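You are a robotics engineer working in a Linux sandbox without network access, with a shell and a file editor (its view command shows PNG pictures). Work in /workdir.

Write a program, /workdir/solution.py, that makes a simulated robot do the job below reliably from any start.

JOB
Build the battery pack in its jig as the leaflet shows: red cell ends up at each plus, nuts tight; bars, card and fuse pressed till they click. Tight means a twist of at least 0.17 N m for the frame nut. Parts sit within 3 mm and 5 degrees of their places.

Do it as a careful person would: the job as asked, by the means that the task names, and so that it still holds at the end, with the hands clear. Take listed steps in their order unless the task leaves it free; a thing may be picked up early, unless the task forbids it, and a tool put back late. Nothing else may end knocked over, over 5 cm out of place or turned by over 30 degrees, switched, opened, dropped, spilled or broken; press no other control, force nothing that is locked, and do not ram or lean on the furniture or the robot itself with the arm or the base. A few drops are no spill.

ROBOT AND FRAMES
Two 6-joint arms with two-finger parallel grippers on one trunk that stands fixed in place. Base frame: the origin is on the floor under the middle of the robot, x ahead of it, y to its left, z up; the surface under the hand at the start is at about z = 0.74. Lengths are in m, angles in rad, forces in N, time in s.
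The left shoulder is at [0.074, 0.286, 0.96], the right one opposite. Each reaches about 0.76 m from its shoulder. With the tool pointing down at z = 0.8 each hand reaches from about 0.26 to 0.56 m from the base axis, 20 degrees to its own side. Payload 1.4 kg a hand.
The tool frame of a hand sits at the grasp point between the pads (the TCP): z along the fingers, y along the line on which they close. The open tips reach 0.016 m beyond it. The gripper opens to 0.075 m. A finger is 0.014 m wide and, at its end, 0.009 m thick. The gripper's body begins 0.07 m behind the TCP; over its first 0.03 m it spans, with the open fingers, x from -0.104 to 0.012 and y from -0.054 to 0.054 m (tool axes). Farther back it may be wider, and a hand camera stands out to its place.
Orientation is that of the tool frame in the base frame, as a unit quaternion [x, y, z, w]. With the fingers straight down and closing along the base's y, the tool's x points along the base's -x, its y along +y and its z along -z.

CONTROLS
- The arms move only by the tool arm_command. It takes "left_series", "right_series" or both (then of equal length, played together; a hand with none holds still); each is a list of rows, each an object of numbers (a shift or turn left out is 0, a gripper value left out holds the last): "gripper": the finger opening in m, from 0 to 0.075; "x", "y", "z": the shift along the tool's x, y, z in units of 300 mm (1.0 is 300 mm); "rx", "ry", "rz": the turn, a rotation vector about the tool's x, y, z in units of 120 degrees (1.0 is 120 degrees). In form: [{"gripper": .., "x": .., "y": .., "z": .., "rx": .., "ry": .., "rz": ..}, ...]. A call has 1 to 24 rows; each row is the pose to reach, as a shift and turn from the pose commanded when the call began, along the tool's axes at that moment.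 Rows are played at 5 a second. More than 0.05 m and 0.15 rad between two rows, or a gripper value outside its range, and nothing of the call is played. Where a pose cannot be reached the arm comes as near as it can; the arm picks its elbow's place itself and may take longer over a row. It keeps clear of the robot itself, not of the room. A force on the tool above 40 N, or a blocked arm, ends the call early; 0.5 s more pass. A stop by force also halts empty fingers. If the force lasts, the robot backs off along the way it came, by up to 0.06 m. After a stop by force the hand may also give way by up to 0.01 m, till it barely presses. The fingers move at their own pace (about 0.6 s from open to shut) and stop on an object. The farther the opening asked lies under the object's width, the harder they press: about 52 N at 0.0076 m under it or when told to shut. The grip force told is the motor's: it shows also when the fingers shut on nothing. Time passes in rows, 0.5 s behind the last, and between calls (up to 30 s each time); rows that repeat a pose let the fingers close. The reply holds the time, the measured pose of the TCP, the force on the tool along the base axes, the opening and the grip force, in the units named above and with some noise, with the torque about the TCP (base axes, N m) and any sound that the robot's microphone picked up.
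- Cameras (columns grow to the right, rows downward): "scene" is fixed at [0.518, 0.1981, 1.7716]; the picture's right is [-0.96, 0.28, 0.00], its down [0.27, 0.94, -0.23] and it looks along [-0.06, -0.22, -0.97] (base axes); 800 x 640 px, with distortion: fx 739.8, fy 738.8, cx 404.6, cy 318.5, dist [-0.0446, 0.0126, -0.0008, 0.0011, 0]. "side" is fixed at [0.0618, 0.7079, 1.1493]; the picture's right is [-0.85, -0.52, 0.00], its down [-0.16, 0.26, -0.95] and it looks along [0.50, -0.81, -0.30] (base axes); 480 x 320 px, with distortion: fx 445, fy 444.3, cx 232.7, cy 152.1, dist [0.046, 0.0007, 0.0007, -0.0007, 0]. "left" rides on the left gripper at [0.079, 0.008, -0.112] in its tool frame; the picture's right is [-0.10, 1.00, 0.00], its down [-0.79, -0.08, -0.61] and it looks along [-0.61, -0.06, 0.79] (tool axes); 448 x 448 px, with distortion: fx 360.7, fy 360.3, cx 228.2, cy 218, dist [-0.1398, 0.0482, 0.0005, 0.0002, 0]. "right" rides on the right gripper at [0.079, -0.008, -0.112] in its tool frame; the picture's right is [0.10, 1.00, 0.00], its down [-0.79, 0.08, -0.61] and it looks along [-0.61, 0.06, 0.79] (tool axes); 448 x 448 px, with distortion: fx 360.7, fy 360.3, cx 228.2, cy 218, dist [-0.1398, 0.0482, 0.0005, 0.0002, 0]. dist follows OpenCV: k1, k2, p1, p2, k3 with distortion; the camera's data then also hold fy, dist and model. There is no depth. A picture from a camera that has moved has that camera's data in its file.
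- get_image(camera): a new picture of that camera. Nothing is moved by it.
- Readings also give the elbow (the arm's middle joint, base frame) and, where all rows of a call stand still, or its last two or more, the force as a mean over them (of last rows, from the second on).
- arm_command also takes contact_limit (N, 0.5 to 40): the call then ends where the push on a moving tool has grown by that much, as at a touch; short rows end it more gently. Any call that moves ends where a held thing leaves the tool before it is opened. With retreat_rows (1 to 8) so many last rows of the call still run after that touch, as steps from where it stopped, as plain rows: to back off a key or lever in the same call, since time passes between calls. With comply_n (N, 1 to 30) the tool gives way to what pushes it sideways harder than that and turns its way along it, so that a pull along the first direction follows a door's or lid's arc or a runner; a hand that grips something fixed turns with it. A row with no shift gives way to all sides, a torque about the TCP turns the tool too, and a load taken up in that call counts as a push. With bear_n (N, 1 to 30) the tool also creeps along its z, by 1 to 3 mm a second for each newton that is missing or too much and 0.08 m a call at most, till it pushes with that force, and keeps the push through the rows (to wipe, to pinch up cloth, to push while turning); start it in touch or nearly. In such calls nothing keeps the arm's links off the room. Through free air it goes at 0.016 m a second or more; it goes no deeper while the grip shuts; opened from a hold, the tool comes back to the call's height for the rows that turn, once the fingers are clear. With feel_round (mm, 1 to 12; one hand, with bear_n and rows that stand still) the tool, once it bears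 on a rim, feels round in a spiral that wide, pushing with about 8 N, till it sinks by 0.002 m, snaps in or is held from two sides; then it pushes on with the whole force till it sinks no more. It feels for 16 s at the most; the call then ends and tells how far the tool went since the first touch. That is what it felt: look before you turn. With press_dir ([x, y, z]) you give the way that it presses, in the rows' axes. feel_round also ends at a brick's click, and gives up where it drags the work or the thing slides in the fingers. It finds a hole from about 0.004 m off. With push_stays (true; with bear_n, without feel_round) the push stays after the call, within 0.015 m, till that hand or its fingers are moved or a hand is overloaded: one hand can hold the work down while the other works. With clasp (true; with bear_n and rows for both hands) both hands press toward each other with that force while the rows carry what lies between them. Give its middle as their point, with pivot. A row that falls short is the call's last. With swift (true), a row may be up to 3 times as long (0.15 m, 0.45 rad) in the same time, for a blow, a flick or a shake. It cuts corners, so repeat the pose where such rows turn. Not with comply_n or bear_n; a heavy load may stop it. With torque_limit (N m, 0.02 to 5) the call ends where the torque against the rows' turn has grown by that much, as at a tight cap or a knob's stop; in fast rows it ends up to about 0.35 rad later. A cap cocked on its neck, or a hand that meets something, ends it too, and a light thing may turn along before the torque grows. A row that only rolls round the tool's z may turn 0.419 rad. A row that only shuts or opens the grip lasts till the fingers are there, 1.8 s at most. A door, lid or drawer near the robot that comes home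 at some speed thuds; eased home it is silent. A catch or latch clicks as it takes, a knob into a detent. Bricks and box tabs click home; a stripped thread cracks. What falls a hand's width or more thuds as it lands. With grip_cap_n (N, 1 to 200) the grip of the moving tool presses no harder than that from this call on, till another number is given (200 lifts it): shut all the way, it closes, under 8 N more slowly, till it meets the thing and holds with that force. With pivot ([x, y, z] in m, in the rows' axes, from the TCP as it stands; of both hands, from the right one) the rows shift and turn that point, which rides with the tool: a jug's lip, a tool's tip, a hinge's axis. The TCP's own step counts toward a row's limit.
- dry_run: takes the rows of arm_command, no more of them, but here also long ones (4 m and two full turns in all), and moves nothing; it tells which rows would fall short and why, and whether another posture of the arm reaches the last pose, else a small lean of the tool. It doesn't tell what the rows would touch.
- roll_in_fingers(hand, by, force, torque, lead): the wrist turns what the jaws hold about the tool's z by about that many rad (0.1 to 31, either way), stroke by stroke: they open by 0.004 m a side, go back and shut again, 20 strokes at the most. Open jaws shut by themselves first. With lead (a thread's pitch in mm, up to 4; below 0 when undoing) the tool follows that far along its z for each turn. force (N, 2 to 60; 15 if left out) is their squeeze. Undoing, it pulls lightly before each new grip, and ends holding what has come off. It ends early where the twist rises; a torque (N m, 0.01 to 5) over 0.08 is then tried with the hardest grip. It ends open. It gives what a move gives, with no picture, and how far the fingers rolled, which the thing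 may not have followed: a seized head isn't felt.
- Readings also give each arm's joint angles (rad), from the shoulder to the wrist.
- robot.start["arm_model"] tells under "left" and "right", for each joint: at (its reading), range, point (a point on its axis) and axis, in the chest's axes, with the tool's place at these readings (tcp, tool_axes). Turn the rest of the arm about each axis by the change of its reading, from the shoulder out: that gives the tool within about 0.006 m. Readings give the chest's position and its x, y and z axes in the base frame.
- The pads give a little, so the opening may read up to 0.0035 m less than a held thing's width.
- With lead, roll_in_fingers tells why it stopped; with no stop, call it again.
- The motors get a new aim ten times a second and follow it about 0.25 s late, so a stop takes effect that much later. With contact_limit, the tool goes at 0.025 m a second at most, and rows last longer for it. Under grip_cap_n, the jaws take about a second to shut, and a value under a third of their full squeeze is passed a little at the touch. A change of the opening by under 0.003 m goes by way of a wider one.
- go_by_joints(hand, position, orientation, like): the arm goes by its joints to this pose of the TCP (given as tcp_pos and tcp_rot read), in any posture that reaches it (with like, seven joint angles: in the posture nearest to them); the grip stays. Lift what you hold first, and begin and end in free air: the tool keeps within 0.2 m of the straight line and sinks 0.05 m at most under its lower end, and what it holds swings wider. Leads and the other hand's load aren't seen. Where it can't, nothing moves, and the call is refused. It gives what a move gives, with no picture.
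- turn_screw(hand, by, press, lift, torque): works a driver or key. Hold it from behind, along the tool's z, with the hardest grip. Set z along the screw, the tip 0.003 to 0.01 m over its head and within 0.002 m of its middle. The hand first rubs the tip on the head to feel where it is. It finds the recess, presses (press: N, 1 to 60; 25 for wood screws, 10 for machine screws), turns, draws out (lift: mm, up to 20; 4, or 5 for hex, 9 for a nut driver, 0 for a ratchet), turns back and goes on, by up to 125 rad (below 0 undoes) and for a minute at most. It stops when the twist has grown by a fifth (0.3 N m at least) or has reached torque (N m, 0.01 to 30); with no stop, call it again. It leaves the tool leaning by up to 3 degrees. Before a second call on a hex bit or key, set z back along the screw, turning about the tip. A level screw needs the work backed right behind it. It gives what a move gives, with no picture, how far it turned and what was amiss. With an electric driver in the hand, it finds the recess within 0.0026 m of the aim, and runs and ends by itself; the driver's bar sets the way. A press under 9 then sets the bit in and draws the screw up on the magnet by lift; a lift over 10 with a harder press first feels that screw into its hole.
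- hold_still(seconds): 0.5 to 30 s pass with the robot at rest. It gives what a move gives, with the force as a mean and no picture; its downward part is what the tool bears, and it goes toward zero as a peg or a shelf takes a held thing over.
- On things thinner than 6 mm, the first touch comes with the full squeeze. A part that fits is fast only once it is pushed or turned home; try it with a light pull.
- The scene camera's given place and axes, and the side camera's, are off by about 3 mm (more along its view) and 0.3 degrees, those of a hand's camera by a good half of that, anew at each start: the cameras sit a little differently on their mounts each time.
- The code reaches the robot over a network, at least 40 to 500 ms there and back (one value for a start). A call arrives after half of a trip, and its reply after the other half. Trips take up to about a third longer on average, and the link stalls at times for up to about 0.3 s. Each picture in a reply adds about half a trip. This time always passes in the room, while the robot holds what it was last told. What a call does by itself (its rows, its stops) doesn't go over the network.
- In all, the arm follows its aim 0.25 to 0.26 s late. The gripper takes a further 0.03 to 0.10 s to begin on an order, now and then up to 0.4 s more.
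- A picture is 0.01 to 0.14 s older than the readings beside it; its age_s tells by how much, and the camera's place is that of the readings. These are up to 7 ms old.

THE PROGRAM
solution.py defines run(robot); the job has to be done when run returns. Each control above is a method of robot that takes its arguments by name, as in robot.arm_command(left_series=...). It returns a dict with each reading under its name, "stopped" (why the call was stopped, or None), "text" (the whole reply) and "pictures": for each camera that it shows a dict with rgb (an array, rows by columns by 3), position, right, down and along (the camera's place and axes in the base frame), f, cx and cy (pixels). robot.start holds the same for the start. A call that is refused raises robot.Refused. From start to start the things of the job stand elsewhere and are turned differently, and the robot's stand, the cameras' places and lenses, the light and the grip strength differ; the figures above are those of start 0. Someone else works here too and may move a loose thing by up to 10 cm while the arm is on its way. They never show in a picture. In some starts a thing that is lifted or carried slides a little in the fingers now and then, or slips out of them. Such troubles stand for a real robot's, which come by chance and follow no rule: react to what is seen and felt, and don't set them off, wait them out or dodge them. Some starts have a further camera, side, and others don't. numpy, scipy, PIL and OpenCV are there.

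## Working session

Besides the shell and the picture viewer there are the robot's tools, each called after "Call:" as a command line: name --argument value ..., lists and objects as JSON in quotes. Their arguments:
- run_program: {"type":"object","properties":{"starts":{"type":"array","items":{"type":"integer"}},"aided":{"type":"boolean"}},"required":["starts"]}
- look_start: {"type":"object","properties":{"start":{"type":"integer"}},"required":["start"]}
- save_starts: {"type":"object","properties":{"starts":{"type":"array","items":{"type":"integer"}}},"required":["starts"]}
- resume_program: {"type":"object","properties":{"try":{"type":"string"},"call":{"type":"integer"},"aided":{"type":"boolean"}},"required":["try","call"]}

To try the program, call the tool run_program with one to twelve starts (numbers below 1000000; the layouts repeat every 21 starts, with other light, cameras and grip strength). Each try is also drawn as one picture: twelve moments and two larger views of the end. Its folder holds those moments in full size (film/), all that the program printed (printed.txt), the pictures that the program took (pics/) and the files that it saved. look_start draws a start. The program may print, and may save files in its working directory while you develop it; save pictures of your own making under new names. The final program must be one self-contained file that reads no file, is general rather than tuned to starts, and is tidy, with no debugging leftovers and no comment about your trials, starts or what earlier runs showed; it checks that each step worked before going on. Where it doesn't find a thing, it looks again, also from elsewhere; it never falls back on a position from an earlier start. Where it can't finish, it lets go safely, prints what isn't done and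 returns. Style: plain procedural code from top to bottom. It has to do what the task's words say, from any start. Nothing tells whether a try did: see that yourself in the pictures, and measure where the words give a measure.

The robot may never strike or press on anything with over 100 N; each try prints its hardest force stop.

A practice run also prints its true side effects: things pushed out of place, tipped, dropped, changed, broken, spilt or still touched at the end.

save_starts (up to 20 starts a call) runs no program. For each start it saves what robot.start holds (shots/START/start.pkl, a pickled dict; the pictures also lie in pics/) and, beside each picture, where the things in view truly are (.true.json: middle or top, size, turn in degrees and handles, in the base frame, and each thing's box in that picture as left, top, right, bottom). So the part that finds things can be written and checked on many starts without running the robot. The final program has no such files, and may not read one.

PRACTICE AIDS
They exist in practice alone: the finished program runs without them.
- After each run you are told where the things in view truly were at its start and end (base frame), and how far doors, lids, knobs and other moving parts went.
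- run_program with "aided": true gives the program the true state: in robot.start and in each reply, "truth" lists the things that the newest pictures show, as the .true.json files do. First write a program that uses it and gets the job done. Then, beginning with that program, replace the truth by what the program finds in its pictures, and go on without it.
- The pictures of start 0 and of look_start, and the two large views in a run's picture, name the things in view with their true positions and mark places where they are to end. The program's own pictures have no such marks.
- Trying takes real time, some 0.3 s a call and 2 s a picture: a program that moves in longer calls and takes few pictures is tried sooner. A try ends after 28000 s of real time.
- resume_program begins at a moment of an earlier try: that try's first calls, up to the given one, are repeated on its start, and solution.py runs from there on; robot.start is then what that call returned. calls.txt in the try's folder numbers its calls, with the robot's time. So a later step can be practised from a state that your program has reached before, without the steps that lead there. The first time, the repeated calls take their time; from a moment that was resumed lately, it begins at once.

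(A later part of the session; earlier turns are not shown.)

```bash
cd /workdir; cat src/f_plan.py src/g_move.py
```

```text
# ---------------------------------------------------------------- grasps

PAD = 9
PADS = (0, 0, PAD)
HOVER = 40
SLACK = 3
BAR_GRIP = (0, 16, (0, -8, 8), (15, 12, 17.5))
CELL_GRIP = (0, 18, (0,), (57, 51, 43))
# For each kind: the axis that the fingers close along, the width there, and where the pads
# may lie along the other level axis and along z, the best first.
GRIPS = {
    "holder": [(0, 56.5, (0, -15, 15, -30, 30, -50, 50), (11, 14))],
    "frame": [(0, 30.5, (0, -20, 20, -45, 45, -70, 70, -100, 100), (9, 11))],
    "plus cell": [CELL_GRIP],
    "minus cell": [CELL_GRIP],
    "nut": [(0, 23, (0,), (11, 13))],
    "blue bar": [BAR_GRIP, (1, 40, (0, -3, 3), (15, 11))],
    "yellow bar": [(0, 16, (0, -12, 12, -28, 28), (15, 12, 17.5))],
    "red bar": [BAR_GRIP, (1, 40, (0, -3, 3), (15, 11))],
    "card": [(1, 60, (0, -3, 3, -6, 6), (30, 34, 24))],
    "fuse": [(1, 29, (0, -3, 3, -6.5, 6.5, -9, 9), (22, 26))],
}


@cache
def symmetries(kind):
    """The turns about a part's z that leave it the same."""
    count = 24 if is_round(kind) else 2 if kind.endswith(("bar", "fuse")) else 1
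    return np.array([pose(turn=(0, 0, 2 * np.pi * k / count)) for k in range(count)])


def hand_skin():
    """Points over a hand that grips nothing, and opens by SLACK a side: x, y, z, the way they
    move as it opens, and how much room they need (0 to 2)."""
    rows = []
    fingers = [(lattice((x, 7), (-0.5 * side, (thick + SLACK) * side), heights), side, piece // 2)
               for side in BOTH for piece, (x, thick, *heights) in enumerate(FINGER_BLOCKS)]
    for block, side, need in fingers + [(block, 0, 2) for block in BODY]:
        sizes = [length(block[-1] - block[-1 - step]) for step in (4, 2, 1)]
        shares = lattice(*[np.linspace(0, 1, int(size / (6.5, 11, 18)[need]) + 2) for size in sizes])
        shares = shares[((shares == 0) | (shares == 1)).any(1)]
        points = np.where(lattice((0, 1), (0, 1), (0, 1)), shares[:, None], 1 - shares[:, None]).prod(2) @ block
        rows += [(*point, side, need) for point in points]
    return np.array(rows, np.float32)


SKIN = hand_skin()


def hand_points(tools, widths):
    tools = np.float32(tools)
    opening = np.float32(widths)[:, None] / 2 * tools[:, :3, 1]
    return SKIN[:, :3] @ tools[:, :3, :3].transpose(0, 2, 1) + tools[:, None, :3, 3] + opening[:, None] * SKIN[:, 3, None]


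@cache
def grips_of(kind):
    """All the poses of a hand on a part, with their widths and how poorly they hold."""
    rows = []
    for rank, (axis, width, alongs, heights) in enumerate(GRIPS[kind]):
        for sign in BOTH if len(symmetries(kind)) == 1 else (1,):
            closing = sign * np.eye(3)[axis]
            upright = pose_of_axes([np.cross(closing, (0, 0, -1)), closing, (0, 0, -1)], 0)
            for angle, along, height in lattice(np.arange(0, 360, 5) * DEG, alongs, heights):
                pads = pose(along * np.eye(3)[1 - axis] + (0, 0, height), closing * angle) @ upright
                cost = 2 * rank + 3 * abs(along) / max(max(alongs), 10) + abs(height - heights[0]) / 8
                rows.append((pads @ pose((0, 0, -PAD)), width, cost))
    tools, widths, costs = map(np.array, zip(*rows))
    body = hand_points(tools, widths)[:, SKIN[:, 3] == 0].reshape(-1, 3)
    free = ~np.any([is_inside(solid, body, 8).reshape(len(tools), -1).any(1) for solid in shape_of(kind).solids], 0)
    return Record(tools=tools[free], widths=widths[free], costs=np.float32(costs[free]))


def room_around(*left_out):
    """Height maps of everything but these parts, each with a wider margin than the one before."""
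    things = [thing for thing in known(*left_out) if thing.parent.kind != "arm"]
    heights = np.maximum(height_map(things), world.strangers)
    heights[(heights == 0) & (cv2.dilate(world.top, np.ones((9, 9), np.uint8)) == 0)] = -50
    return np.array([cv2.dilate(heights, cv2.getStructuringElement(cv2.MORPH_ELLIPSE, (2 * cells + 1,) * 2)) + above
                     for cells, above in ((0, 0.8), (1, 0.8), (2, 1.5), (4, 6), (8, 14))])


def crowding(tools, widths, room):
    """A cost for how near the hand comes to things at each pose; infinite where it would touch them."""
    costs, need = np.zeros(len(tools)), np.int32(SKIN[:, 4])
    for start in range(0, len(tools), 100):
        batch = slice(start, start + 100)
        points = hand_points(tools[batch], widths[batch])
        rows, columns = map_cells(points)
        cells = np.ravel_multi_index((need, rows, columns), room.shape)
        for level, cost in ((2, 0.5), (1, 2.5), (0, np.inf)):
            costs[batch][(room[level:].ravel()[cells] > points[..., 2] - float(table_level())).any(1)] = cost
    return costs


def body_room(tools):
    """How far ahead of the robot's base axis the whole hand stays."""
    return (tools[..., 0, :3] @ np.vstack(BODY).T).min(-1) + tools[..., 0, 3]


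def strain(arm, tools, caution=1.0):
    """A cost for how near its limits the arm is at each pose; infinite beyond them."""
    joints = joints_to_reach(arm, tools)
    slack = np.minimum(joints - arm.limits[0], arm.limits[1] - joints).min(-1)
    elbow = arm.bends[2] + arm.signs[2] * (joints[..., 2] - arm.at[2])
    cost = 4 * np.exp(-slack / 0.15) + 3 * np.exp((0.25 - elbow) / 0.3) + np.maximum(180 - body_room(tools), 0) / 12
    return np.where((slack > 0.05 * caution) & (elbow > 0.25 * caution) & (body_room(tools) > 115 * caution), cost, np.inf)


# ---------------------------------------------------------------- planning a part's way

REGRASP = 7


def station(thing, place, lift=HOVER):
    """A place of a part, with the cost of each way to hold it there (by arm, equal turn and grip)."""
    tools = (place @ symmetries(thing.kind))[:, None] @ thing.grips.tools
    pitch = np.arctan2(-tools[..., 2, 0], -tools[..., 2, 2])
    tips = tools[..., 2, 3] + TIP * tools[..., 2, 2] + np.abs(tools[..., 2, 1]) * thing.grips.widths / 2
    use = (np.abs(tools[..., 2, 1]) < 0.3) & (pitch > -42 * DEG) & (pitch < 73 * DEG)
    use &= tips < apply(place, thing.shape.corners[0])[:, 2].max() - 2
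    costs = np.full((len(world.arms), *use.shape), np.inf, np.float32)
    for row, arm in zip(costs, world.arms):
        row[use] = np.maximum(strain(arm, tools[use]), strain(arm, raised(tools[use], lift)))
    return Record(place=place, costs=costs + np.float32((pitch / DEG - 10) / 30) ** 2, checked=False)


def check_room(thing, stop, room):
    """Adds to a station's costs how near the hand comes to other things."""
    turns, grips = np.nonzero(np.isfinite(stop.costs).any(0))
    tools = stop.place @ symmetries(thing.kind)[turns] @ thing.grips.tools[grips]
    stop.costs[:, turns, grips] += crowding(tools, thing.grips.widths[grips], room)
    stop.checked = True
    return stop


def free_spots(thing, room):
    """Poses in which a part may be put down for a new grasp."""
    spots = []
    taken = (room[3] > 7) | (cv2.erode(world.top, np.ones((15, 15), np.uint8)) == 0)
    rest = resting(thing.shape, RESTS[thing.kind][0])
    corners = apply(rest, np.vstack(thing.shape.corners))
    sole = lattice(*[evenly(low - 6, high + 6, 6) for low, high in zip(corners.min(0)[:2], corners.max(0)[:2])], [0])
    centres = lattice(np.arange(260, 620, 20), np.arange(-400, 401, 20), [table_level()])
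    for yaw in [0] if is_round(thing.kind) else np.arange(0, 2 * np.pi / (len(symmetries(thing.kind)) if rest[2, 2] > 0.9 else 1), 15 * DEG):
        turn = pose(turn=(0, 0, yaw))
        free = centres[~taken[map_cells(centres[:, None] + apply(turn, sole))].any(1)]
        while len(free):
            spots.append(pose(free[0]) @ turn @ rest)
            free = free[length(free - free[0]) > (50 if is_round(thing.kind) else 70)]
    return spots


def best_way(thing, start, spots, goal):
    """The cheapest way from station to station: its cost and its legs as (from, to, arm, grip)."""
    stops = [goal, *spots]
    costs = np.array([stop.costs.min(1) for stop in stops])
    onward, holding = np.r_[0, np.full(len(spots), np.inf)], []
    for _ in range(4 if spots else 1):
        table = costs + np.float32(onward)[:, None, None]
        holding.append((table.min(0) + thing.grips.costs, table.argmin(0)))
        onward = np.r_[0, (costs[1:] + holding[-1][0]).min((1, 2)) + REGRASP]
    legs, total = [], (start.costs.min(1) + holding[-1][0]).min()
    while start is not goal and np.isfinite(total):
        value, following = holding.pop()
        arm, grip = np.unravel_index((start.costs.min(1) + value).argmin(), value.shape)
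        legs.append((start, stops[following[arm, grip]], arm, grip))
        start = legs[-1][1]
    return total, legs


def is_in_reach(arm, tool):
    """Asks the robot about poses near its body, which the arm's model doesn't cover."""
    if body_room(tool) > 195:
        return True
    joints = np.linspace(joints_for(arm, arm.read), joints_to_reach(arm, tool), 5)[1:]
    return is_allowed(arm, [chain(arm, angles)[0] for angles in joints])


def hold_at(thing, stop, arm, grip):
    """The part's pose at a station, in the one of its equal turns that suits this grip."""
    return stop.place @ symmetries(thing.kind)[stop.costs[arm, :, grip].argmin()]


def plan(thing, seat, by_table):
    """The first leg of a part's best way to its seat, or None."""
    thing.grips, room = grips_of(thing.kind), room_around(thing)
    start = check_room(thing, station(thing, where(thing)), room)
    goal = check_room(thing, station(thing, where(first(seat.base)) @ seat.local, seat.depth + 20), room)
    if thing.kind == "nut":
        goal.costs[..., thing.grips.tools[:, 2, 2] > -0.999] = np.inf
    spots = [station(thing, spot) for spot in free_spots(thing, room)] if by_table else []
    for _ in range(150):
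        cost, legs = best_way(thing, start, spots, goal)
        if not legs:
            break
        if [check_room(thing, stop, room) for _, stop, _, _ in legs if not stop.checked]:
            continue
        blocked = [(stop, arm, grip) for *ends, arm, grip in legs for stop in ends
                   if not is_in_reach(world.arms[arm], hold_at(thing, stop, arm, grip) @ thing.grips.tools[grip])]
        if not blocked:
            _, stop, arm, grip = legs[0]
            turn = np.linalg.inv(start.place) @ hold_at(thing, start, arm, grip)
            base = first(seat.base) if stop is goal else world.table
            end = np.linalg.inv(where(base)) @ hold_at(thing, stop, arm, grip) @ np.linalg.inv(turn)
            spot = spot_on(base, end, seat.depth, seat.rest) if stop is goal else spot_on(base, end)
            return Record(cost=cost, thing=thing, arm=world.arms[arm], grip=turn @ thing.grips.tools[grip],
                          width=thing.grips.widths[grip], spot=spot, legs=legs)
        for stop, arm, grip in blocked:
            tools = (stop.place @ symmetries(thing.kind))[:, None] @ thing.grips.tools
            tool = hold_at(thing, stop, arm, grip) @ thing.grips.tools[grip]
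            alike = (tools[..., :3, :3] * tool[:3, :3]).sum((-1, -2)) > 2.99
            stop.costs[arm][alike & (body_room(tools) < body_room(tool) + 1)] = np.inf
    return None


def choose_leg(things, seat):
    """The best next move toward a seat of any of these parts; the wider searches are made only where needed."""
    legs = []
    for by_table, enough in ((False, 11), (True, np.inf)):
        legs += filter(None, (plan(thing, seat, by_table) for thing in things))
        if any(leg.cost < enough for leg in legs):
            return min(legs, key=lambda leg: leg.cost)
    return None


def spare_spot(arm):
    """Where a hand can put down what it holds, as it holds it."""
    thing, room = arm.held, room_around()
    if thing.kind == "card":
        return spot_on(first("card rack"), homes_of(thing)[0][1], 12.6, 5)
    places = np.concatenate([spot @ symmetries(thing.kind) for spot in free_spots(thing, room)])
    tools = places @ np.linalg.inv(thing.local)
    costs = strain(arm, tools) + length(tools[:, :3, 3] - where(arm)[:3, 3]) / 200 + 3 * tools[:, 2, 2]
    for index in np.argsort(costs)[:min(np.isfinite(costs).sum(), 200)]:
        if np.isfinite(crowding(tools[[index]], [thing.width], room)[0]):
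            return spot_on(world.table, np.linalg.inv(where(world.table)) @ places[index])
    raise Trouble(f"there is no room to put the {thing.kind} down")


def ways_onto(thing, room):
    """Poses of a shut hand with its tips on top of a part, and their costs for each arm."""
    body = apply(where(thing), thing.shape.corners[0])
    top = np.r_[body[body[:, 2] > body[:, 2].max() - 3].mean(0)[:2], body[:, 2].max()]
    angles = lattice(np.arange(-180, 180, 10), np.arange(-20, 65, 10))
    tools = np.array([pointing_down(top, yaw, pitch) @ pose((-7 * np.sign(pitch), 0, -TIP)) for yaw, pitch in angles * DEG])
    near = crowding(raised(tools, 1), np.zeros(len(tools)), room) + (angles[:, 1] / 15) ** 2
    return tools, np.array([near + np.maximum(strain(arm, tools), strain(arm, raised(tools, HOVER))) for arm in world.arms])


def plan_press(thing):
    """The arm that presses on a part, and its pose on it."""
    tools, costs = ways_onto(thing, room_around(thing))
    arm, way = np.unravel_index(costs.argmin(), costs.shape)
    if np.isinf(costs[arm, way]):
        raise Trouble(f"the {thing.kind} cannot be pressed")
    return world.arms[arm], np.linalg.inv(where(thing)) @ tools[way]


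def plan_drag(thing):
    """The arm, its pose on a part, and the shift that slides the part into the open and toward the robot."""
    room, place = room_around(thing), where(thing)
    sole = apply(place, thing.shape.edges[::4, :3])
    tools, costs = ways_onto(thing, room)
    usable, ways = np.isfinite(costs).any(0), []
    tools, costs = tools[usable], costs[:, usable]
    for distance, angle in lattice((40, 70, 100), np.arange(0, 360, 15) * DEG):
        shift = distance * np.array([np.cos(angle), np.sin(angle), 0])
        path = room[0][map_cells(sole + np.arange(8, distance + 9, 4)[:, None, None] * shift / distance)]
        if np.abs(path).max() < 3 and len(tools):
            ends = pose(shift) @ tools
            cramped = sum((room[-1][map_cells(sole + shift + aside)] > 20).mean() for aside in 15 * lattice(BOTH, BOTH, [0]))
            at_end = crowding(ends, np.zeros(len(tools)), room) + 2 * cramped + max(sole[:, 0].mean() + shift[0] - 450, 0) / 10
            for arm, at_start in zip(world.arms, costs):
                total = at_start + at_end + strain(arm, ends)
                ways.append((total.min(), arm, np.linalg.inv(place) @ tools[total.argmin()], shift))
    cost, *way = min(ways, key=lambda way: way[0], default=[np.inf])
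    if np.isinf(cost) or thing.kind.endswith("cell") and place[2, 2] > 0.5:
        raise Trouble(f"the {thing.kind} cannot be reached")
    return way

# ---------------------------------------------------------------- moving

ROW_UNITS = np.repeat([300, 120 * DEG], 3)
STIFFNESS = 1000 * np.array([400, 400, 400, 20, 18, 9])  # of the joints, in N mm a rad


def act(control, **arguments):
    """Calls the robot and takes in its readings."""
    reply = getattr(world.robot, control)(**arguments)
    for arm in world.arms:
        note_pose(arm, read_pose(reply, arm.name))
        arm.gap = 1000 * reply[arm.name + "_finger_gap"]
        arm.force, arm.moment = np.array(reply[arm.name + "_wrist_force"]), 1000 * np.array(reply[arm.name + "_moment"])
    world.clicks += "snap" in reply["text"] or "click" in reply["text"]
    return reply


def rows_for(origin, readings):
    return [dict(zip(("x", "y", "z", "rx", "ry", "rz"), map(float, offset(origin, reading) / ROW_UNITS)))
            for reading in readings]


def play(arm, readings, gap=None, told=None, **options):
    """Moves a hand through poses that are given as the robot reads them. A hand under load is not
    where it was last told to be."""
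    origins = [arm.read if told is None else told, *readings]
    for start in range(0, len(readings), 24):
        rows = rows_for(origins[start], readings[start:start + 24])
        if gap is not None:
            rows[0]["gripper"] = float(np.clip(gap, 0, 75)) / 1000
        reply = act("arm_command", **{arm.name + "_series": rows}, **options)
        if reply["stopped"]:
            break
    return reply


def between(start, end, step=35.0, turn=0.12):
    """Poses in a straight line after start and up to end."""
    motion = offset(start, end)
    count = int(max(length(motion[:3]) / step, length(motion[3:]) / turn)) + 1
    return [moved(start, motion * (k + 1) / count) for k in range(count)]


def go(arm, target, step=35.0, gap=None, **options):
    """Moves a hand straight to where it truly is at the target."""
    goal = reading_for(arm, target)
    return play(arm, between(arm.read, goal, step) + [goal], gap, **options)


def check_hold(arm):
    if arm.held and arm.gap < arm.held.width - 5:
        raise Trouble(f"the {arm.held.kind} slipped out of the fingers")


def check_move(arm, reply):
    check_hold(arm)
    if reply["stopped"]:
        raise Trouble(f"the {arm.name} arm was stopped: {reply['stopped']}")


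def servo(arm, target, within, turn=0.012, tries=4):
    """Corrects a hand till its grasp point, or the foot of what it holds, is at the target.
    The joints stick a little, so the wrist is left alone once it is near enough."""
    point = arm.held.local[:3, 3] if arm.held else np.zeros(3)
    for _ in range(tries):
        shift = apply(target, point) - apply(where(arm), point)
        if length(offset(where(arm), target)[3:]) > turn or length(shift) > 6:
            goal = reading_for(arm, target)
        elif length(shift * (1, 1, 0.6)) > within:
            joints = joints_for(arm, arm.read)
            motions = chain(arm, joints)[1][:, :3]
            joints[:3] += np.linalg.solve(motions[:3] + np.cross(motions[3:].T, apply(arm.read, point)).T, shift)
            goal = chain(arm, joints)[0]
        else:
            break
        check_move(arm, play(arm, between(arm.read, goal, 10) + [goal]))


def spaced(arm, joints, step, turn):
    """Read poses along a path of joint angles, as far apart as a row may be."""
    poses = [chain(arm, angles)[0] for angles in joints]
    motions = np.array([offset(a, b) for a, b in zip(poses, poses[1:])])
    rows = np.r_[0, np.cumsum(np.maximum(length(motions[:, :3]) / step, length(motions[:, 3:]) / turn))]
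    shares = np.linspace(0, 1, int(rows[-1]) + 3)[1:]
    marks = rows[-1] * np.minimum(shares * 1.1, 0.5 + shares / 2)
    return [chain(arm, angles)[0] for angles in np.transpose([np.interp(marks, rows, angle) for angle in joints.T])]


def park_pose(arm):
    return pointing_down((200, arm.side * 520, 980), arm.side * 50 * DEG)


def path_depth(arm, joints, room):
    """How deep the hand and its load come into the room that other things need."""
    reads = np.array([chain(arm, angles)[0] for angles in joints])
    tools = np.array([locate_hand(arm, read)[0] for read in reads])
    points = hand_points(tools, np.full(len(tools), max(arm.gap, 30)))
    if arm.held:
        load = apply(arm.held.local, arm.held.shape.edges[::3, :3])
        points = np.hstack([points, [apply(tool, load) for tool in tools]])
    body = np.minimum(body_room(reads[[0, -1]]).min(), 170) - body_room(reads)[reads[:, 2, 3] < 930].min(initial=999)
    return max((room[map_cells(points)] + table_level() - points[..., 2]).max(), body - 3)


def route(arm, target):
    """Joint angles that lead up, over everything and down to the target, by the lowest clear way."""
    start, room = where(arm), room_around()[-1]
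    ends = [joints_for(arm, arm.read), joints_to_reach(arm, target)]
    drawn_in = joints_for(arm, pointing_down((330, arm.side * 300, 940)))
    shares, ways = np.linspace(0, 1, 41)[:, None], []
    for lift, pull in sorted(lattice(np.arange(0, 141, 20), (0, 0.3, 0.6, 1)), key=lambda way: way @ (1, 150)):
        level = min(start[2, 3], target[2, 3]) + lift
        up, down = (joints_to_reach(arm, np.array([raised(end, share * max(0, level - end[2, 3])) for share in shares[::4, 0]]))
                    for end in (start, target))
        over = up[-1] + shares * (down[-1] - up[-1])
        over[:, 1:5] += pull * np.sin(np.pi * shares) * (drawn_in - over)[:, 1:5]
        over = np.clip(over, *(arm.limits + [[0.02], [-0.02]]))
        ways.append((path_depth(arm, over, room), np.vstack([ends[0], up[1:-1], over, down[-2:0:-1], ends[1]])))
        if ways[-1][0] <= 0:
            break
    return min(ways, key=lambda way: way[0])[1]


def sweep(arm, joints, gap=None):
    check_move(arm, play(arm, spaced(arm, joints, *((28, 0.11) if arm.held else (40, 0.125))), gap))


def park(arm):
    if length(where(arm)[:3, 3] - park_pose(arm)[:3, 3]) > 100:
        sweep(arm, route(arm, park_pose(arm)))


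def travel(arm, target, gap=None):
    """Takes a hand to a pose in free air, with the other one out of the way."""
    for other in world.arms:
        if other is not arm:
            park(other)
    sweep(arm, route(arm, target), gap)


def set_fingers(arm, gap):
    return play(arm, [arm.read] * 3, gap)


def lower(arm, depth):
    """Sinks a hand slowly till it touches, or by this much."""
    goal = reading_for(arm, raised(where(arm), -depth))
    play(arm, between(arm.read, goal, 1.3), contact_limit=5)
    check_hold(arm)


def is_allowed(arm, readings):
    """Asks the robot if it would go to the last of these poses, and not stop short of its own body."""
    text = world.robot.dry_run(**{arm.name + "_series": rows_for(arm.read, readings)})["text"]
    return f"{len(readings)} (" not in text or f"row {len(readings)}: the arm would meet the other arm" in text


def ease_off(arm):
    """Takes back the push that a hand keeps up. The load on its soft joints tells where it is told to be."""
    for _ in range(3):
        if length(arm.force) > 4:
            joints = joints_for(arm, arm.read)
            torques = np.r_[arm.force, arm.moment + np.cross(arm.read[:3, 3], arm.force)] @ chain(arm, joints)[1]
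            told = chain(arm, joints - torques / STIFFNESS)[0]
            play(arm, between(told, arm.read, 10, 0.06) + [arm.read], told=told)


def bear_down(arm, force, shifts=np.zeros((10, 3)), **options):
    """Presses straight down with this force while the hand goes through these shifts, and eases off."""
    down = [-float(part) for part in where(arm)[2, :3]]
    play(arm, [pose(shift) @ arm.read for shift in shifts], bear_n=force, press_dir=down, **options)
    ease_off(arm)
    unsettle(arm)
    check_hold(arm)
```

```bash
cd /workdir; cat src/i_look.py src/j_skills.py
```

```text
# ---------------------------------------------------------------- looking

NUDGED = np.array([2.5, 2.5, 0.1, 0.002, 0.002, 0.08])
SLIDES = np.outer([0.05, 0.7, 3], [2, 0.1, 2, 0.004, 0.07, 0.004])
IN_PLAY = np.array([0.5, 0.5, 0.1, 0.001, 0.001, 0.003])


def is_loose(thing):
    return thing.kind not in FIXED and thing.parent.kind != "arm" and all(thing is not seat.thing for seat in world.seats)


def slide_doubt(shot, thing):
    """The least doubt about a held part that lets it fit a picture about as well as a wider one does."""
    before, qualities = world.spread.copy(), []
    for doubt in SLIDES:
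        loosen(thing, doubt, PADS)
        result = fit_part(shot, thing)
        qualities.append(result.quality if verdict(result) else 0)
        world.spread = before.copy()
    return SLIDES[np.argmax(np.array(qualities) > max(qualities) - 0.1)]


def follow(shot, thing):
    """Tracks a part; one that may have moved, and is not seen in its place, is sought a little way round."""
    if thing.parent.kind == "arm":
        loosen(thing, slide_doubt(shot, thing), PADS)
    thing.seen, before = track(shot, thing), world.spread.copy()
    if thing.seen is False and is_loose(thing):
        loosen(thing, 2 * NUDGED)
        thing.seen = bool(track(shot, thing))
        world.spread = world.spread if thing.seen else before


def lose(thing):
    thing.not_at.append(apply(where(thing), thing.shape.middle))
    thing.found, thing.misses, thing.hunts = False, 0, 0


def look(arm):
    """Takes a picture with a hand's camera, and fits all that it shows."""
    picture = world.robot.get_image(camera=arm.name)["pictures"][arm.name]
    note_pose(arm, camera_pose(picture) @ np.linalg.inv(arm.mount))
    shot = develop(picture, arm.camera)
    if arm.gap > 25 and not arm.held:
        calibrate_camera(shot, arm)
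    slope = relative_slope(first("jig"), arm.camera)[:3]
    if np.trace(slope @ world.spread @ slope.T) > 4 ** 2:
        align(shot)
    for thing in known():
        follow(shot, thing)
        thing.misses = 0 if thing.seen else thing.misses + (thing.seen is False)
        if thing.misses > 1 and is_loose(thing):
            lose(thing)
    return shot


def look_from_above():
    return develop(world.robot.get_image(camera="scene")["pictures"]["scene"], world.scene)


def astray(shot):
    """The loose parts that are lost, or that a picture doesn't show in their places."""
    return [thing for thing in world.things if is_loose(thing)
            and (not thing.found or verdict(fit_part(shot, thing)) is False)]


def search_all(shot, things, ways, qualities):
    """Looks for these parts in so many of their ways of resting; the clearest finds are settled first."""
    for least in qualities:
        for thing in things:
            if not thing.seen:
                search(shot, thing, RESTS[thing.kind][:ways], least)


def hunt():
    """Looks for lost parts with the hands' cameras, first where they were last and then all over the table."""
    lost = [thing for thing in world.things if not thing.found and thing.hunts < 2]
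    views = list(lattice((290, 430, 570), np.arange(-420, 421, 140)))
    for thing in lost:
        thing.hunts, thing.seen = thing.hunts + 1, None
    while views and not all(thing.found for thing in lost):
        sought = next(thing for thing in lost if not thing.found)
        homes = homes_of(sought)
        last = sought.not_at[-1] if sought.not_at else where(first(homes[0][0] if homes else "jig"))[:3, 3]
        x, y = views.pop(length(np.array(views) - last[:2]).argmin())
        arm = world.arms[int(y < 0)]
        tool = pointing_down((0.7 * x + 50, y, table_level() + 150), 0, (x - 450) / 10 * DEG)
        if world.top[map_cells(np.array([x, y]))]:
            travel(arm, tool, 75)
            search_all(look(arm), [thing for thing in lost if not thing.found], None, [1.05])


def survey():
    """Checks the loose parts from above, and finds those that are not where they were."""
    if not astray(look_from_above()):
        return
    for arm in world.arms:
        park(arm)
    shot = look_from_above()
    things = astray(shot)
    for thing in things:
        thing.seen = None
    search_all(shot, things, None, [1.25, 1])
    hunt()
    for arm in world.arms:
        park(arm)
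    survey_table(look_from_above())


def set_up(robot):
    """Parks the arms and finds all parts in the scene camera's picture."""
    world.__dict__.update(robot=robot, state=np.zeros(STATES), spread=np.zeros((STATES, STATES)), used=0, nodes=[],
                          top=None, strangers=0, clicks=0, seats=leaflet_steps())
    world.table = add_node(None, pose((0, 0, 740)), [0, 0, 10, 0, 0, 0])
    world.scene = add_node(None, camera_pose(robot.start["pictures"]["scene"]), [3, 3, 5] + [0.005] * 3, balance=None)
    world.arms = [add_arm("left", 1, robot.start), add_arm("right", -1, robot.start)]
    kinds = [*FIXED, *sorted((seat.kind for seat in world.seats), key=lambda kind: -shape_of(kind).radius)]
    world.things = [add_node(world.table, np.eye(4), np.zeros(6), kind=kind, shape=shape_of(kind), found=False,
                             seen=None, misses=0, hunts=0, not_at=[]) for kind in kinds]
    for arm in world.arms:
        sweep(arm, np.linspace(joints_for(arm, arm.read), joints_for(arm, park_pose(arm)), 40), 75)
    find_parts(look_from_above())


def find_parts(shot):
    survey_table(shot)
    world.leaflets *= 0
    search_all(shot, [thing for thing in world.things if thing.shape.radius > 60], 1, [0])
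    survey_table(shot)
    search_all(shot, world.things, 1, [1.25, 1])
    survey_table(shot)


def get_bearings():
    """Lets each hand look at the table from a few sides, which tells how far off its readings are."""
    x, y, _ = where(first("jig"))[:3, 3]
    for arm in world.arms:
        for ahead, aside, height, yaw, pitch in ((0, 130, 220, -20, 0), (60, 100, 160, -80, 20), (40, 150, 140, 45, 5)):
            at = (min(x, 380) + ahead, y / 2 + arm.side * aside, table_level() + height)
            travel(arm, pointing_down(at, arm.side * yaw * DEG, pitch * DEG))
            look(arm)

# ---------------------------------------------------------------- handling a part

JOLTED = np.array([1, 1, 1.5, 0.03, 0.03, 0.02])
THIN = ("card", "fuse")
# Where to aim, try by try, across and along the holder. A hand slides ahead as it touches, so they lie a little short.
AIMS = np.array([(0, 0), (-1.3, 0), (1.3, 0), (0, 1.2), (0, -1.2), (-2.6, 0), (2.6, 0), (-1.3, 1.2), (1.3, -1.2),
                 (-1.3, -1.2), (1.3, 1.2), (-4, 0), (4, 0), (0, 0)]) - (0.7, 0)
ROCKING = np.outer([0] * 8 + [3, 6, 6, 3, 0, -3, -6, -6, -3, 0, 0], (1, 0, 0))


def look_at(arm, thing, doubt):
    loosen(thing, doubt)
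    look(arm)


def approach(arm, thing, tool, gap):
    """Brings a hand over a pose on a part, and makes sure that the part is still there."""
    before = where(thing)
    travel(arm, raised(before @ tool, HOVER), gap)
    look_at(arm, thing, NUDGED * (1 if thing.parent is world.table else 0.2))
    if thing.found and thing.seen is False:
        lose(thing)
    shift = offset(before, where(thing))
    if not thing.found or length(shift[:3]) > 10 or length(shift[3:]) > 0.25:
        raise Trouble(f"the {thing.kind} is not where it was")
    servo(arm, raised(where(thing) @ tool, 20), 2.5, 0.03)
    look(arm)


def lift(arm, height=HOVER):
    check_move(arm, go(arm, raised(where(arm), height), 15))


def pick(leg):
    arm, thing, wider = leg.arm, leg.thing, np.array([8, 4, 0])
    costs = crowding(np.array([where(thing) @ leg.grip] * 3), leg.width + wider, room_around(thing))
    gap = leg.width + 2 * SLACK + wider[np.minimum(costs, 9).argmin()]
    approach(arm, thing, leg.grip, gap)
    servo(arm, where(thing) @ leg.grip, 0.8)
    miss = offset(where(thing) @ leg.grip, where(arm)) * (1, 0, 1, 0, 1, 0)
    set_fingers(arm, 0)
    if abs(arm.gap + 1.5 - leg.width) > 3.5:
        set_fingers(arm, gap)
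        lose(thing)
        raise Trouble(f"the fingers missed the {thing.kind}")
    lean = 0.012 if thing.parent is world.table else 0.025
    settle(thing, arm, np.linalg.inv(moved(leg.grip, miss)), [0.5, 0.15, 0.5, 0.01, lean, 0.01], PADS)
    arm.held, thing.width, thing.not_at = thing, leg.width, []
    lift(arm)


def hand_over(arm, spot, height, aim=(0, 0)):
    """The pose of a hand that holds its part so high over a spot."""
    return pose((*where(spot.base)[:2, :2] @ aim, height)) @ pose_of(spot) @ np.linalg.inv(arm.held.local)


def line_up(arm, spot, aim):
    """Brings the held part to just over its spot, going by the hand's camera."""
    thing = arm.held
    if spot.base.kind == "holder":
        loosen(spot.base, IN_PLAY)
    look(arm)
    if not np.isfinite(strain(arm, hand_over(arm, spot, 0), 0.4)) or not thing.seen:
        raise Trouble(f"the {thing.kind} has shifted too far in the fingers")
    servo(arm, hand_over(arm, spot, spot.depth + 5, aim), 1.5)
    look(arm)
    servo(arm, hand_over(arm, spot, spot.depth + 2.5, aim), 0.6, 0.008, 5)


def standing_out(thing, spot):
    """How high the part's highest-riding end stands above its place."""
    corners = np.vstack(thing.shape.corners) * (not is_round(thing.kind))
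    return (apply(where(thing), corners) - apply(pose_of(spot), corners))[:, 2].max()


def is_in(thing, spot, height):
    return standing_out(thing, spot) < height and length(where(thing)[:2, 3] - pose_of(spot)[:2, 3]) < 4.5


def sink_in(arm, spot):
    """Lowers the held part into a spot, and aims anew where it stays on the rim. Stout parts feel for the way in."""
    thing = arm.held
    travel(arm, hand_over(arm, spot, spot.depth + 20))
    for aim in AIMS if thing.kind in THIN else AIMS[:5] + (0.7, 0):
        line_up(arm, spot, aim)
        lower(arm, spot.depth + 3)
        if standing_out(thing, spot) > 1.5:
            lower(arm, standing_out(thing, spot))
        if standing_out(thing, spot) > spot.rest and thing.kind not in THIN:
            bear_down(arm, 8, feel_round=4)
        look(arm)
        if is_in(thing, spot, spot.rest):
            return
        lift(arm, spot.depth + 8 - standing_out(thing, spot))
    raise Trouble(f"the {thing.kind} does not go into its place")


def leave_on(arm, base):
    thing, arm.held = arm.held, None
    settle(thing, base, np.linalg.inv(where(base)) @ where(thing), JOLTED)


def let_go(arm, base):
    width = arm.held.width
    ease_off(arm)
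    leave_on(arm, base)
    set_fingers(arm, width + 2 * SLACK)
    unsettle(arm)
    lift(arm, 25)
    look(arm)


def put_down(arm, spot):
    if spot.depth:
        sink_in(arm, spot)
    else:
        travel(arm, hand_over(arm, spot, 20))
        look(arm)
        servo(arm, hand_over(arm, spot, 5), 2.5)
        lower(arm, 6)
    let_go(arm, spot.base)


def tighten(arm, nut, spot):
    """Screws down a nut that sits on its post, till it has twice withstood the twist."""
    height, stops = where(arm)[2, 3] - where(nut)[2, 3], 0
    for _ in range(8):
        reply = act("roll_in_fingers", hand=arm.name, by=16, force=15, torque=0.28, lead=1.1)
        unsettle(arm)
        look_at(arm, nut, [0.5, 0.5, 2, 0.01, 0.01, 0])
        stops += "twist" in (reply["stopped"] or "") and is_in(nut, spot, 2)
        if stops == 2:
            return
        if nut.seen is False or not is_in(nut, spot, spot.rest):
            break
        middle = np.r_[where(nut)[:2, 3], where(nut)[2, 3] + height]
        servo(arm, pointing_down(middle, np.arctan2(-where(arm)[1, 0], -where(arm)[0, 0])), 1)
    raise Trouble("the nut does not come tight")


def thumb(thing):
    """Presses on a part with the shut fingers, and rocks it across the holder."""
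    arm, tool = plan_press(thing)
    approach(arm, thing, tool, 0)
    servo(arm, raised(where(thing) @ tool, 3), 0.7)
    lower(arm, 8)
    bear_down(arm, 25, ROCKING @ where(thing)[:3, :3].T)
    lift(arm, 25)
    look_at(arm, thing, JOLTED)


def install(arm, seat, spot):
    """Puts the held part in its seat, and makes it fast."""
    thing, clicks = arm.held, world.clicks
    sink_in(arm, spot)
    if seat.clicks and world.clicks == clicks:
        bear_down(arm, 20, feel_round=3)
    if thing.kind == "nut":
        leave_on(arm, spot.base)
        tighten(arm, thing, spot)
        lift(arm)
    else:
        let_go(arm, spot.base)
    for _ in range(3):
        if seat.clicks and world.clicks == clicks and thing.seen is not False and is_in(thing, spot, spot.rest):
            thumb(thing)
    if thing.seen is False or not is_in(thing, spot, 2.5) or seat.clicks and world.clicks == clicks:
        raise Trouble(f"the {thing.kind} does not sit in its place")
    settle(thing, spot.base, spot.local, [1, 1, 0.3, 0.005, 0.005, 0.005])
    seat.thing = thing


def drag(thing):
    """Presses on a part that no grasp can take, and slides it to where there is more room and reach."""
    arm, tool, shift = plan_drag(thing)
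    approach(arm, thing, tool, 0)
    servo(arm, raised(where(thing) @ tool, 3), 1.5)
    lower(arm, 8)
    start = where(arm)
    bear_down(arm, 5, np.linspace(0, 1, 20)[:, None] * (reading_for(arm, pose(shift) @ start) - arm.read)[:3, 3])
    went = (where(arm) - start)[:3, 3] * (1, 1, 0)
    settle(thing, world.table, np.linalg.inv(where(world.table)) @ pose(went) @ where(thing), 2 * NUDGED)
    lift(arm, 25)
    look(arm)


def clear_hands():
    """After a trouble: sets down what a hand still holds, and takes the hands up."""
    for arm in world.arms:
        for _ in range(2):
            if arm.held and arm.gap > arm.held.width - 5:
                try:
                    lift(arm, 25)
                    put_down(arm, spare_spot(arm))
                except (Trouble, world.robot.Refused) as trouble:
                    print(trouble)
        if arm.held:
            thing = arm.held
            if arm.gap > thing.width - 5:
                go(arm, raised(where(arm), table_level() - where(arm)[2, 3]), 3, contact_limit=5)
            leave_on(arm, world.table)
            lose(thing)
            set_fingers(arm, thing.width + 2 * SLACK)
        if where(arm)[2, 3] < table_level() + 130:
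            go(arm, raised(where(arm), HOVER), 15)


def advance(seat):
    """Takes the next step toward filling a seat."""
    survey()
    things = [thing for thing in known() if thing.kind == seat.kind and is_loose(thing)]
    if not things:
        raise Trouble(f"no {seat.kind} is to be seen")
    leg = choose_leg(things, seat)
    if leg is None:
        drag(things[0])
        return
    pick(leg)
    if leg.spot.base is world.table:
        put_down(leg.arm, leg.spot)
    else:
        install(leg.arm, seat, leg.spot)


def fill_seat(seat):
    for _ in range(10):
        try:
            advance(seat)
        except (Trouble, world.robot.Refused) as trouble:
            print(trouble)
            clear_hands()
        if seat.thing:
            return True
    return False
```

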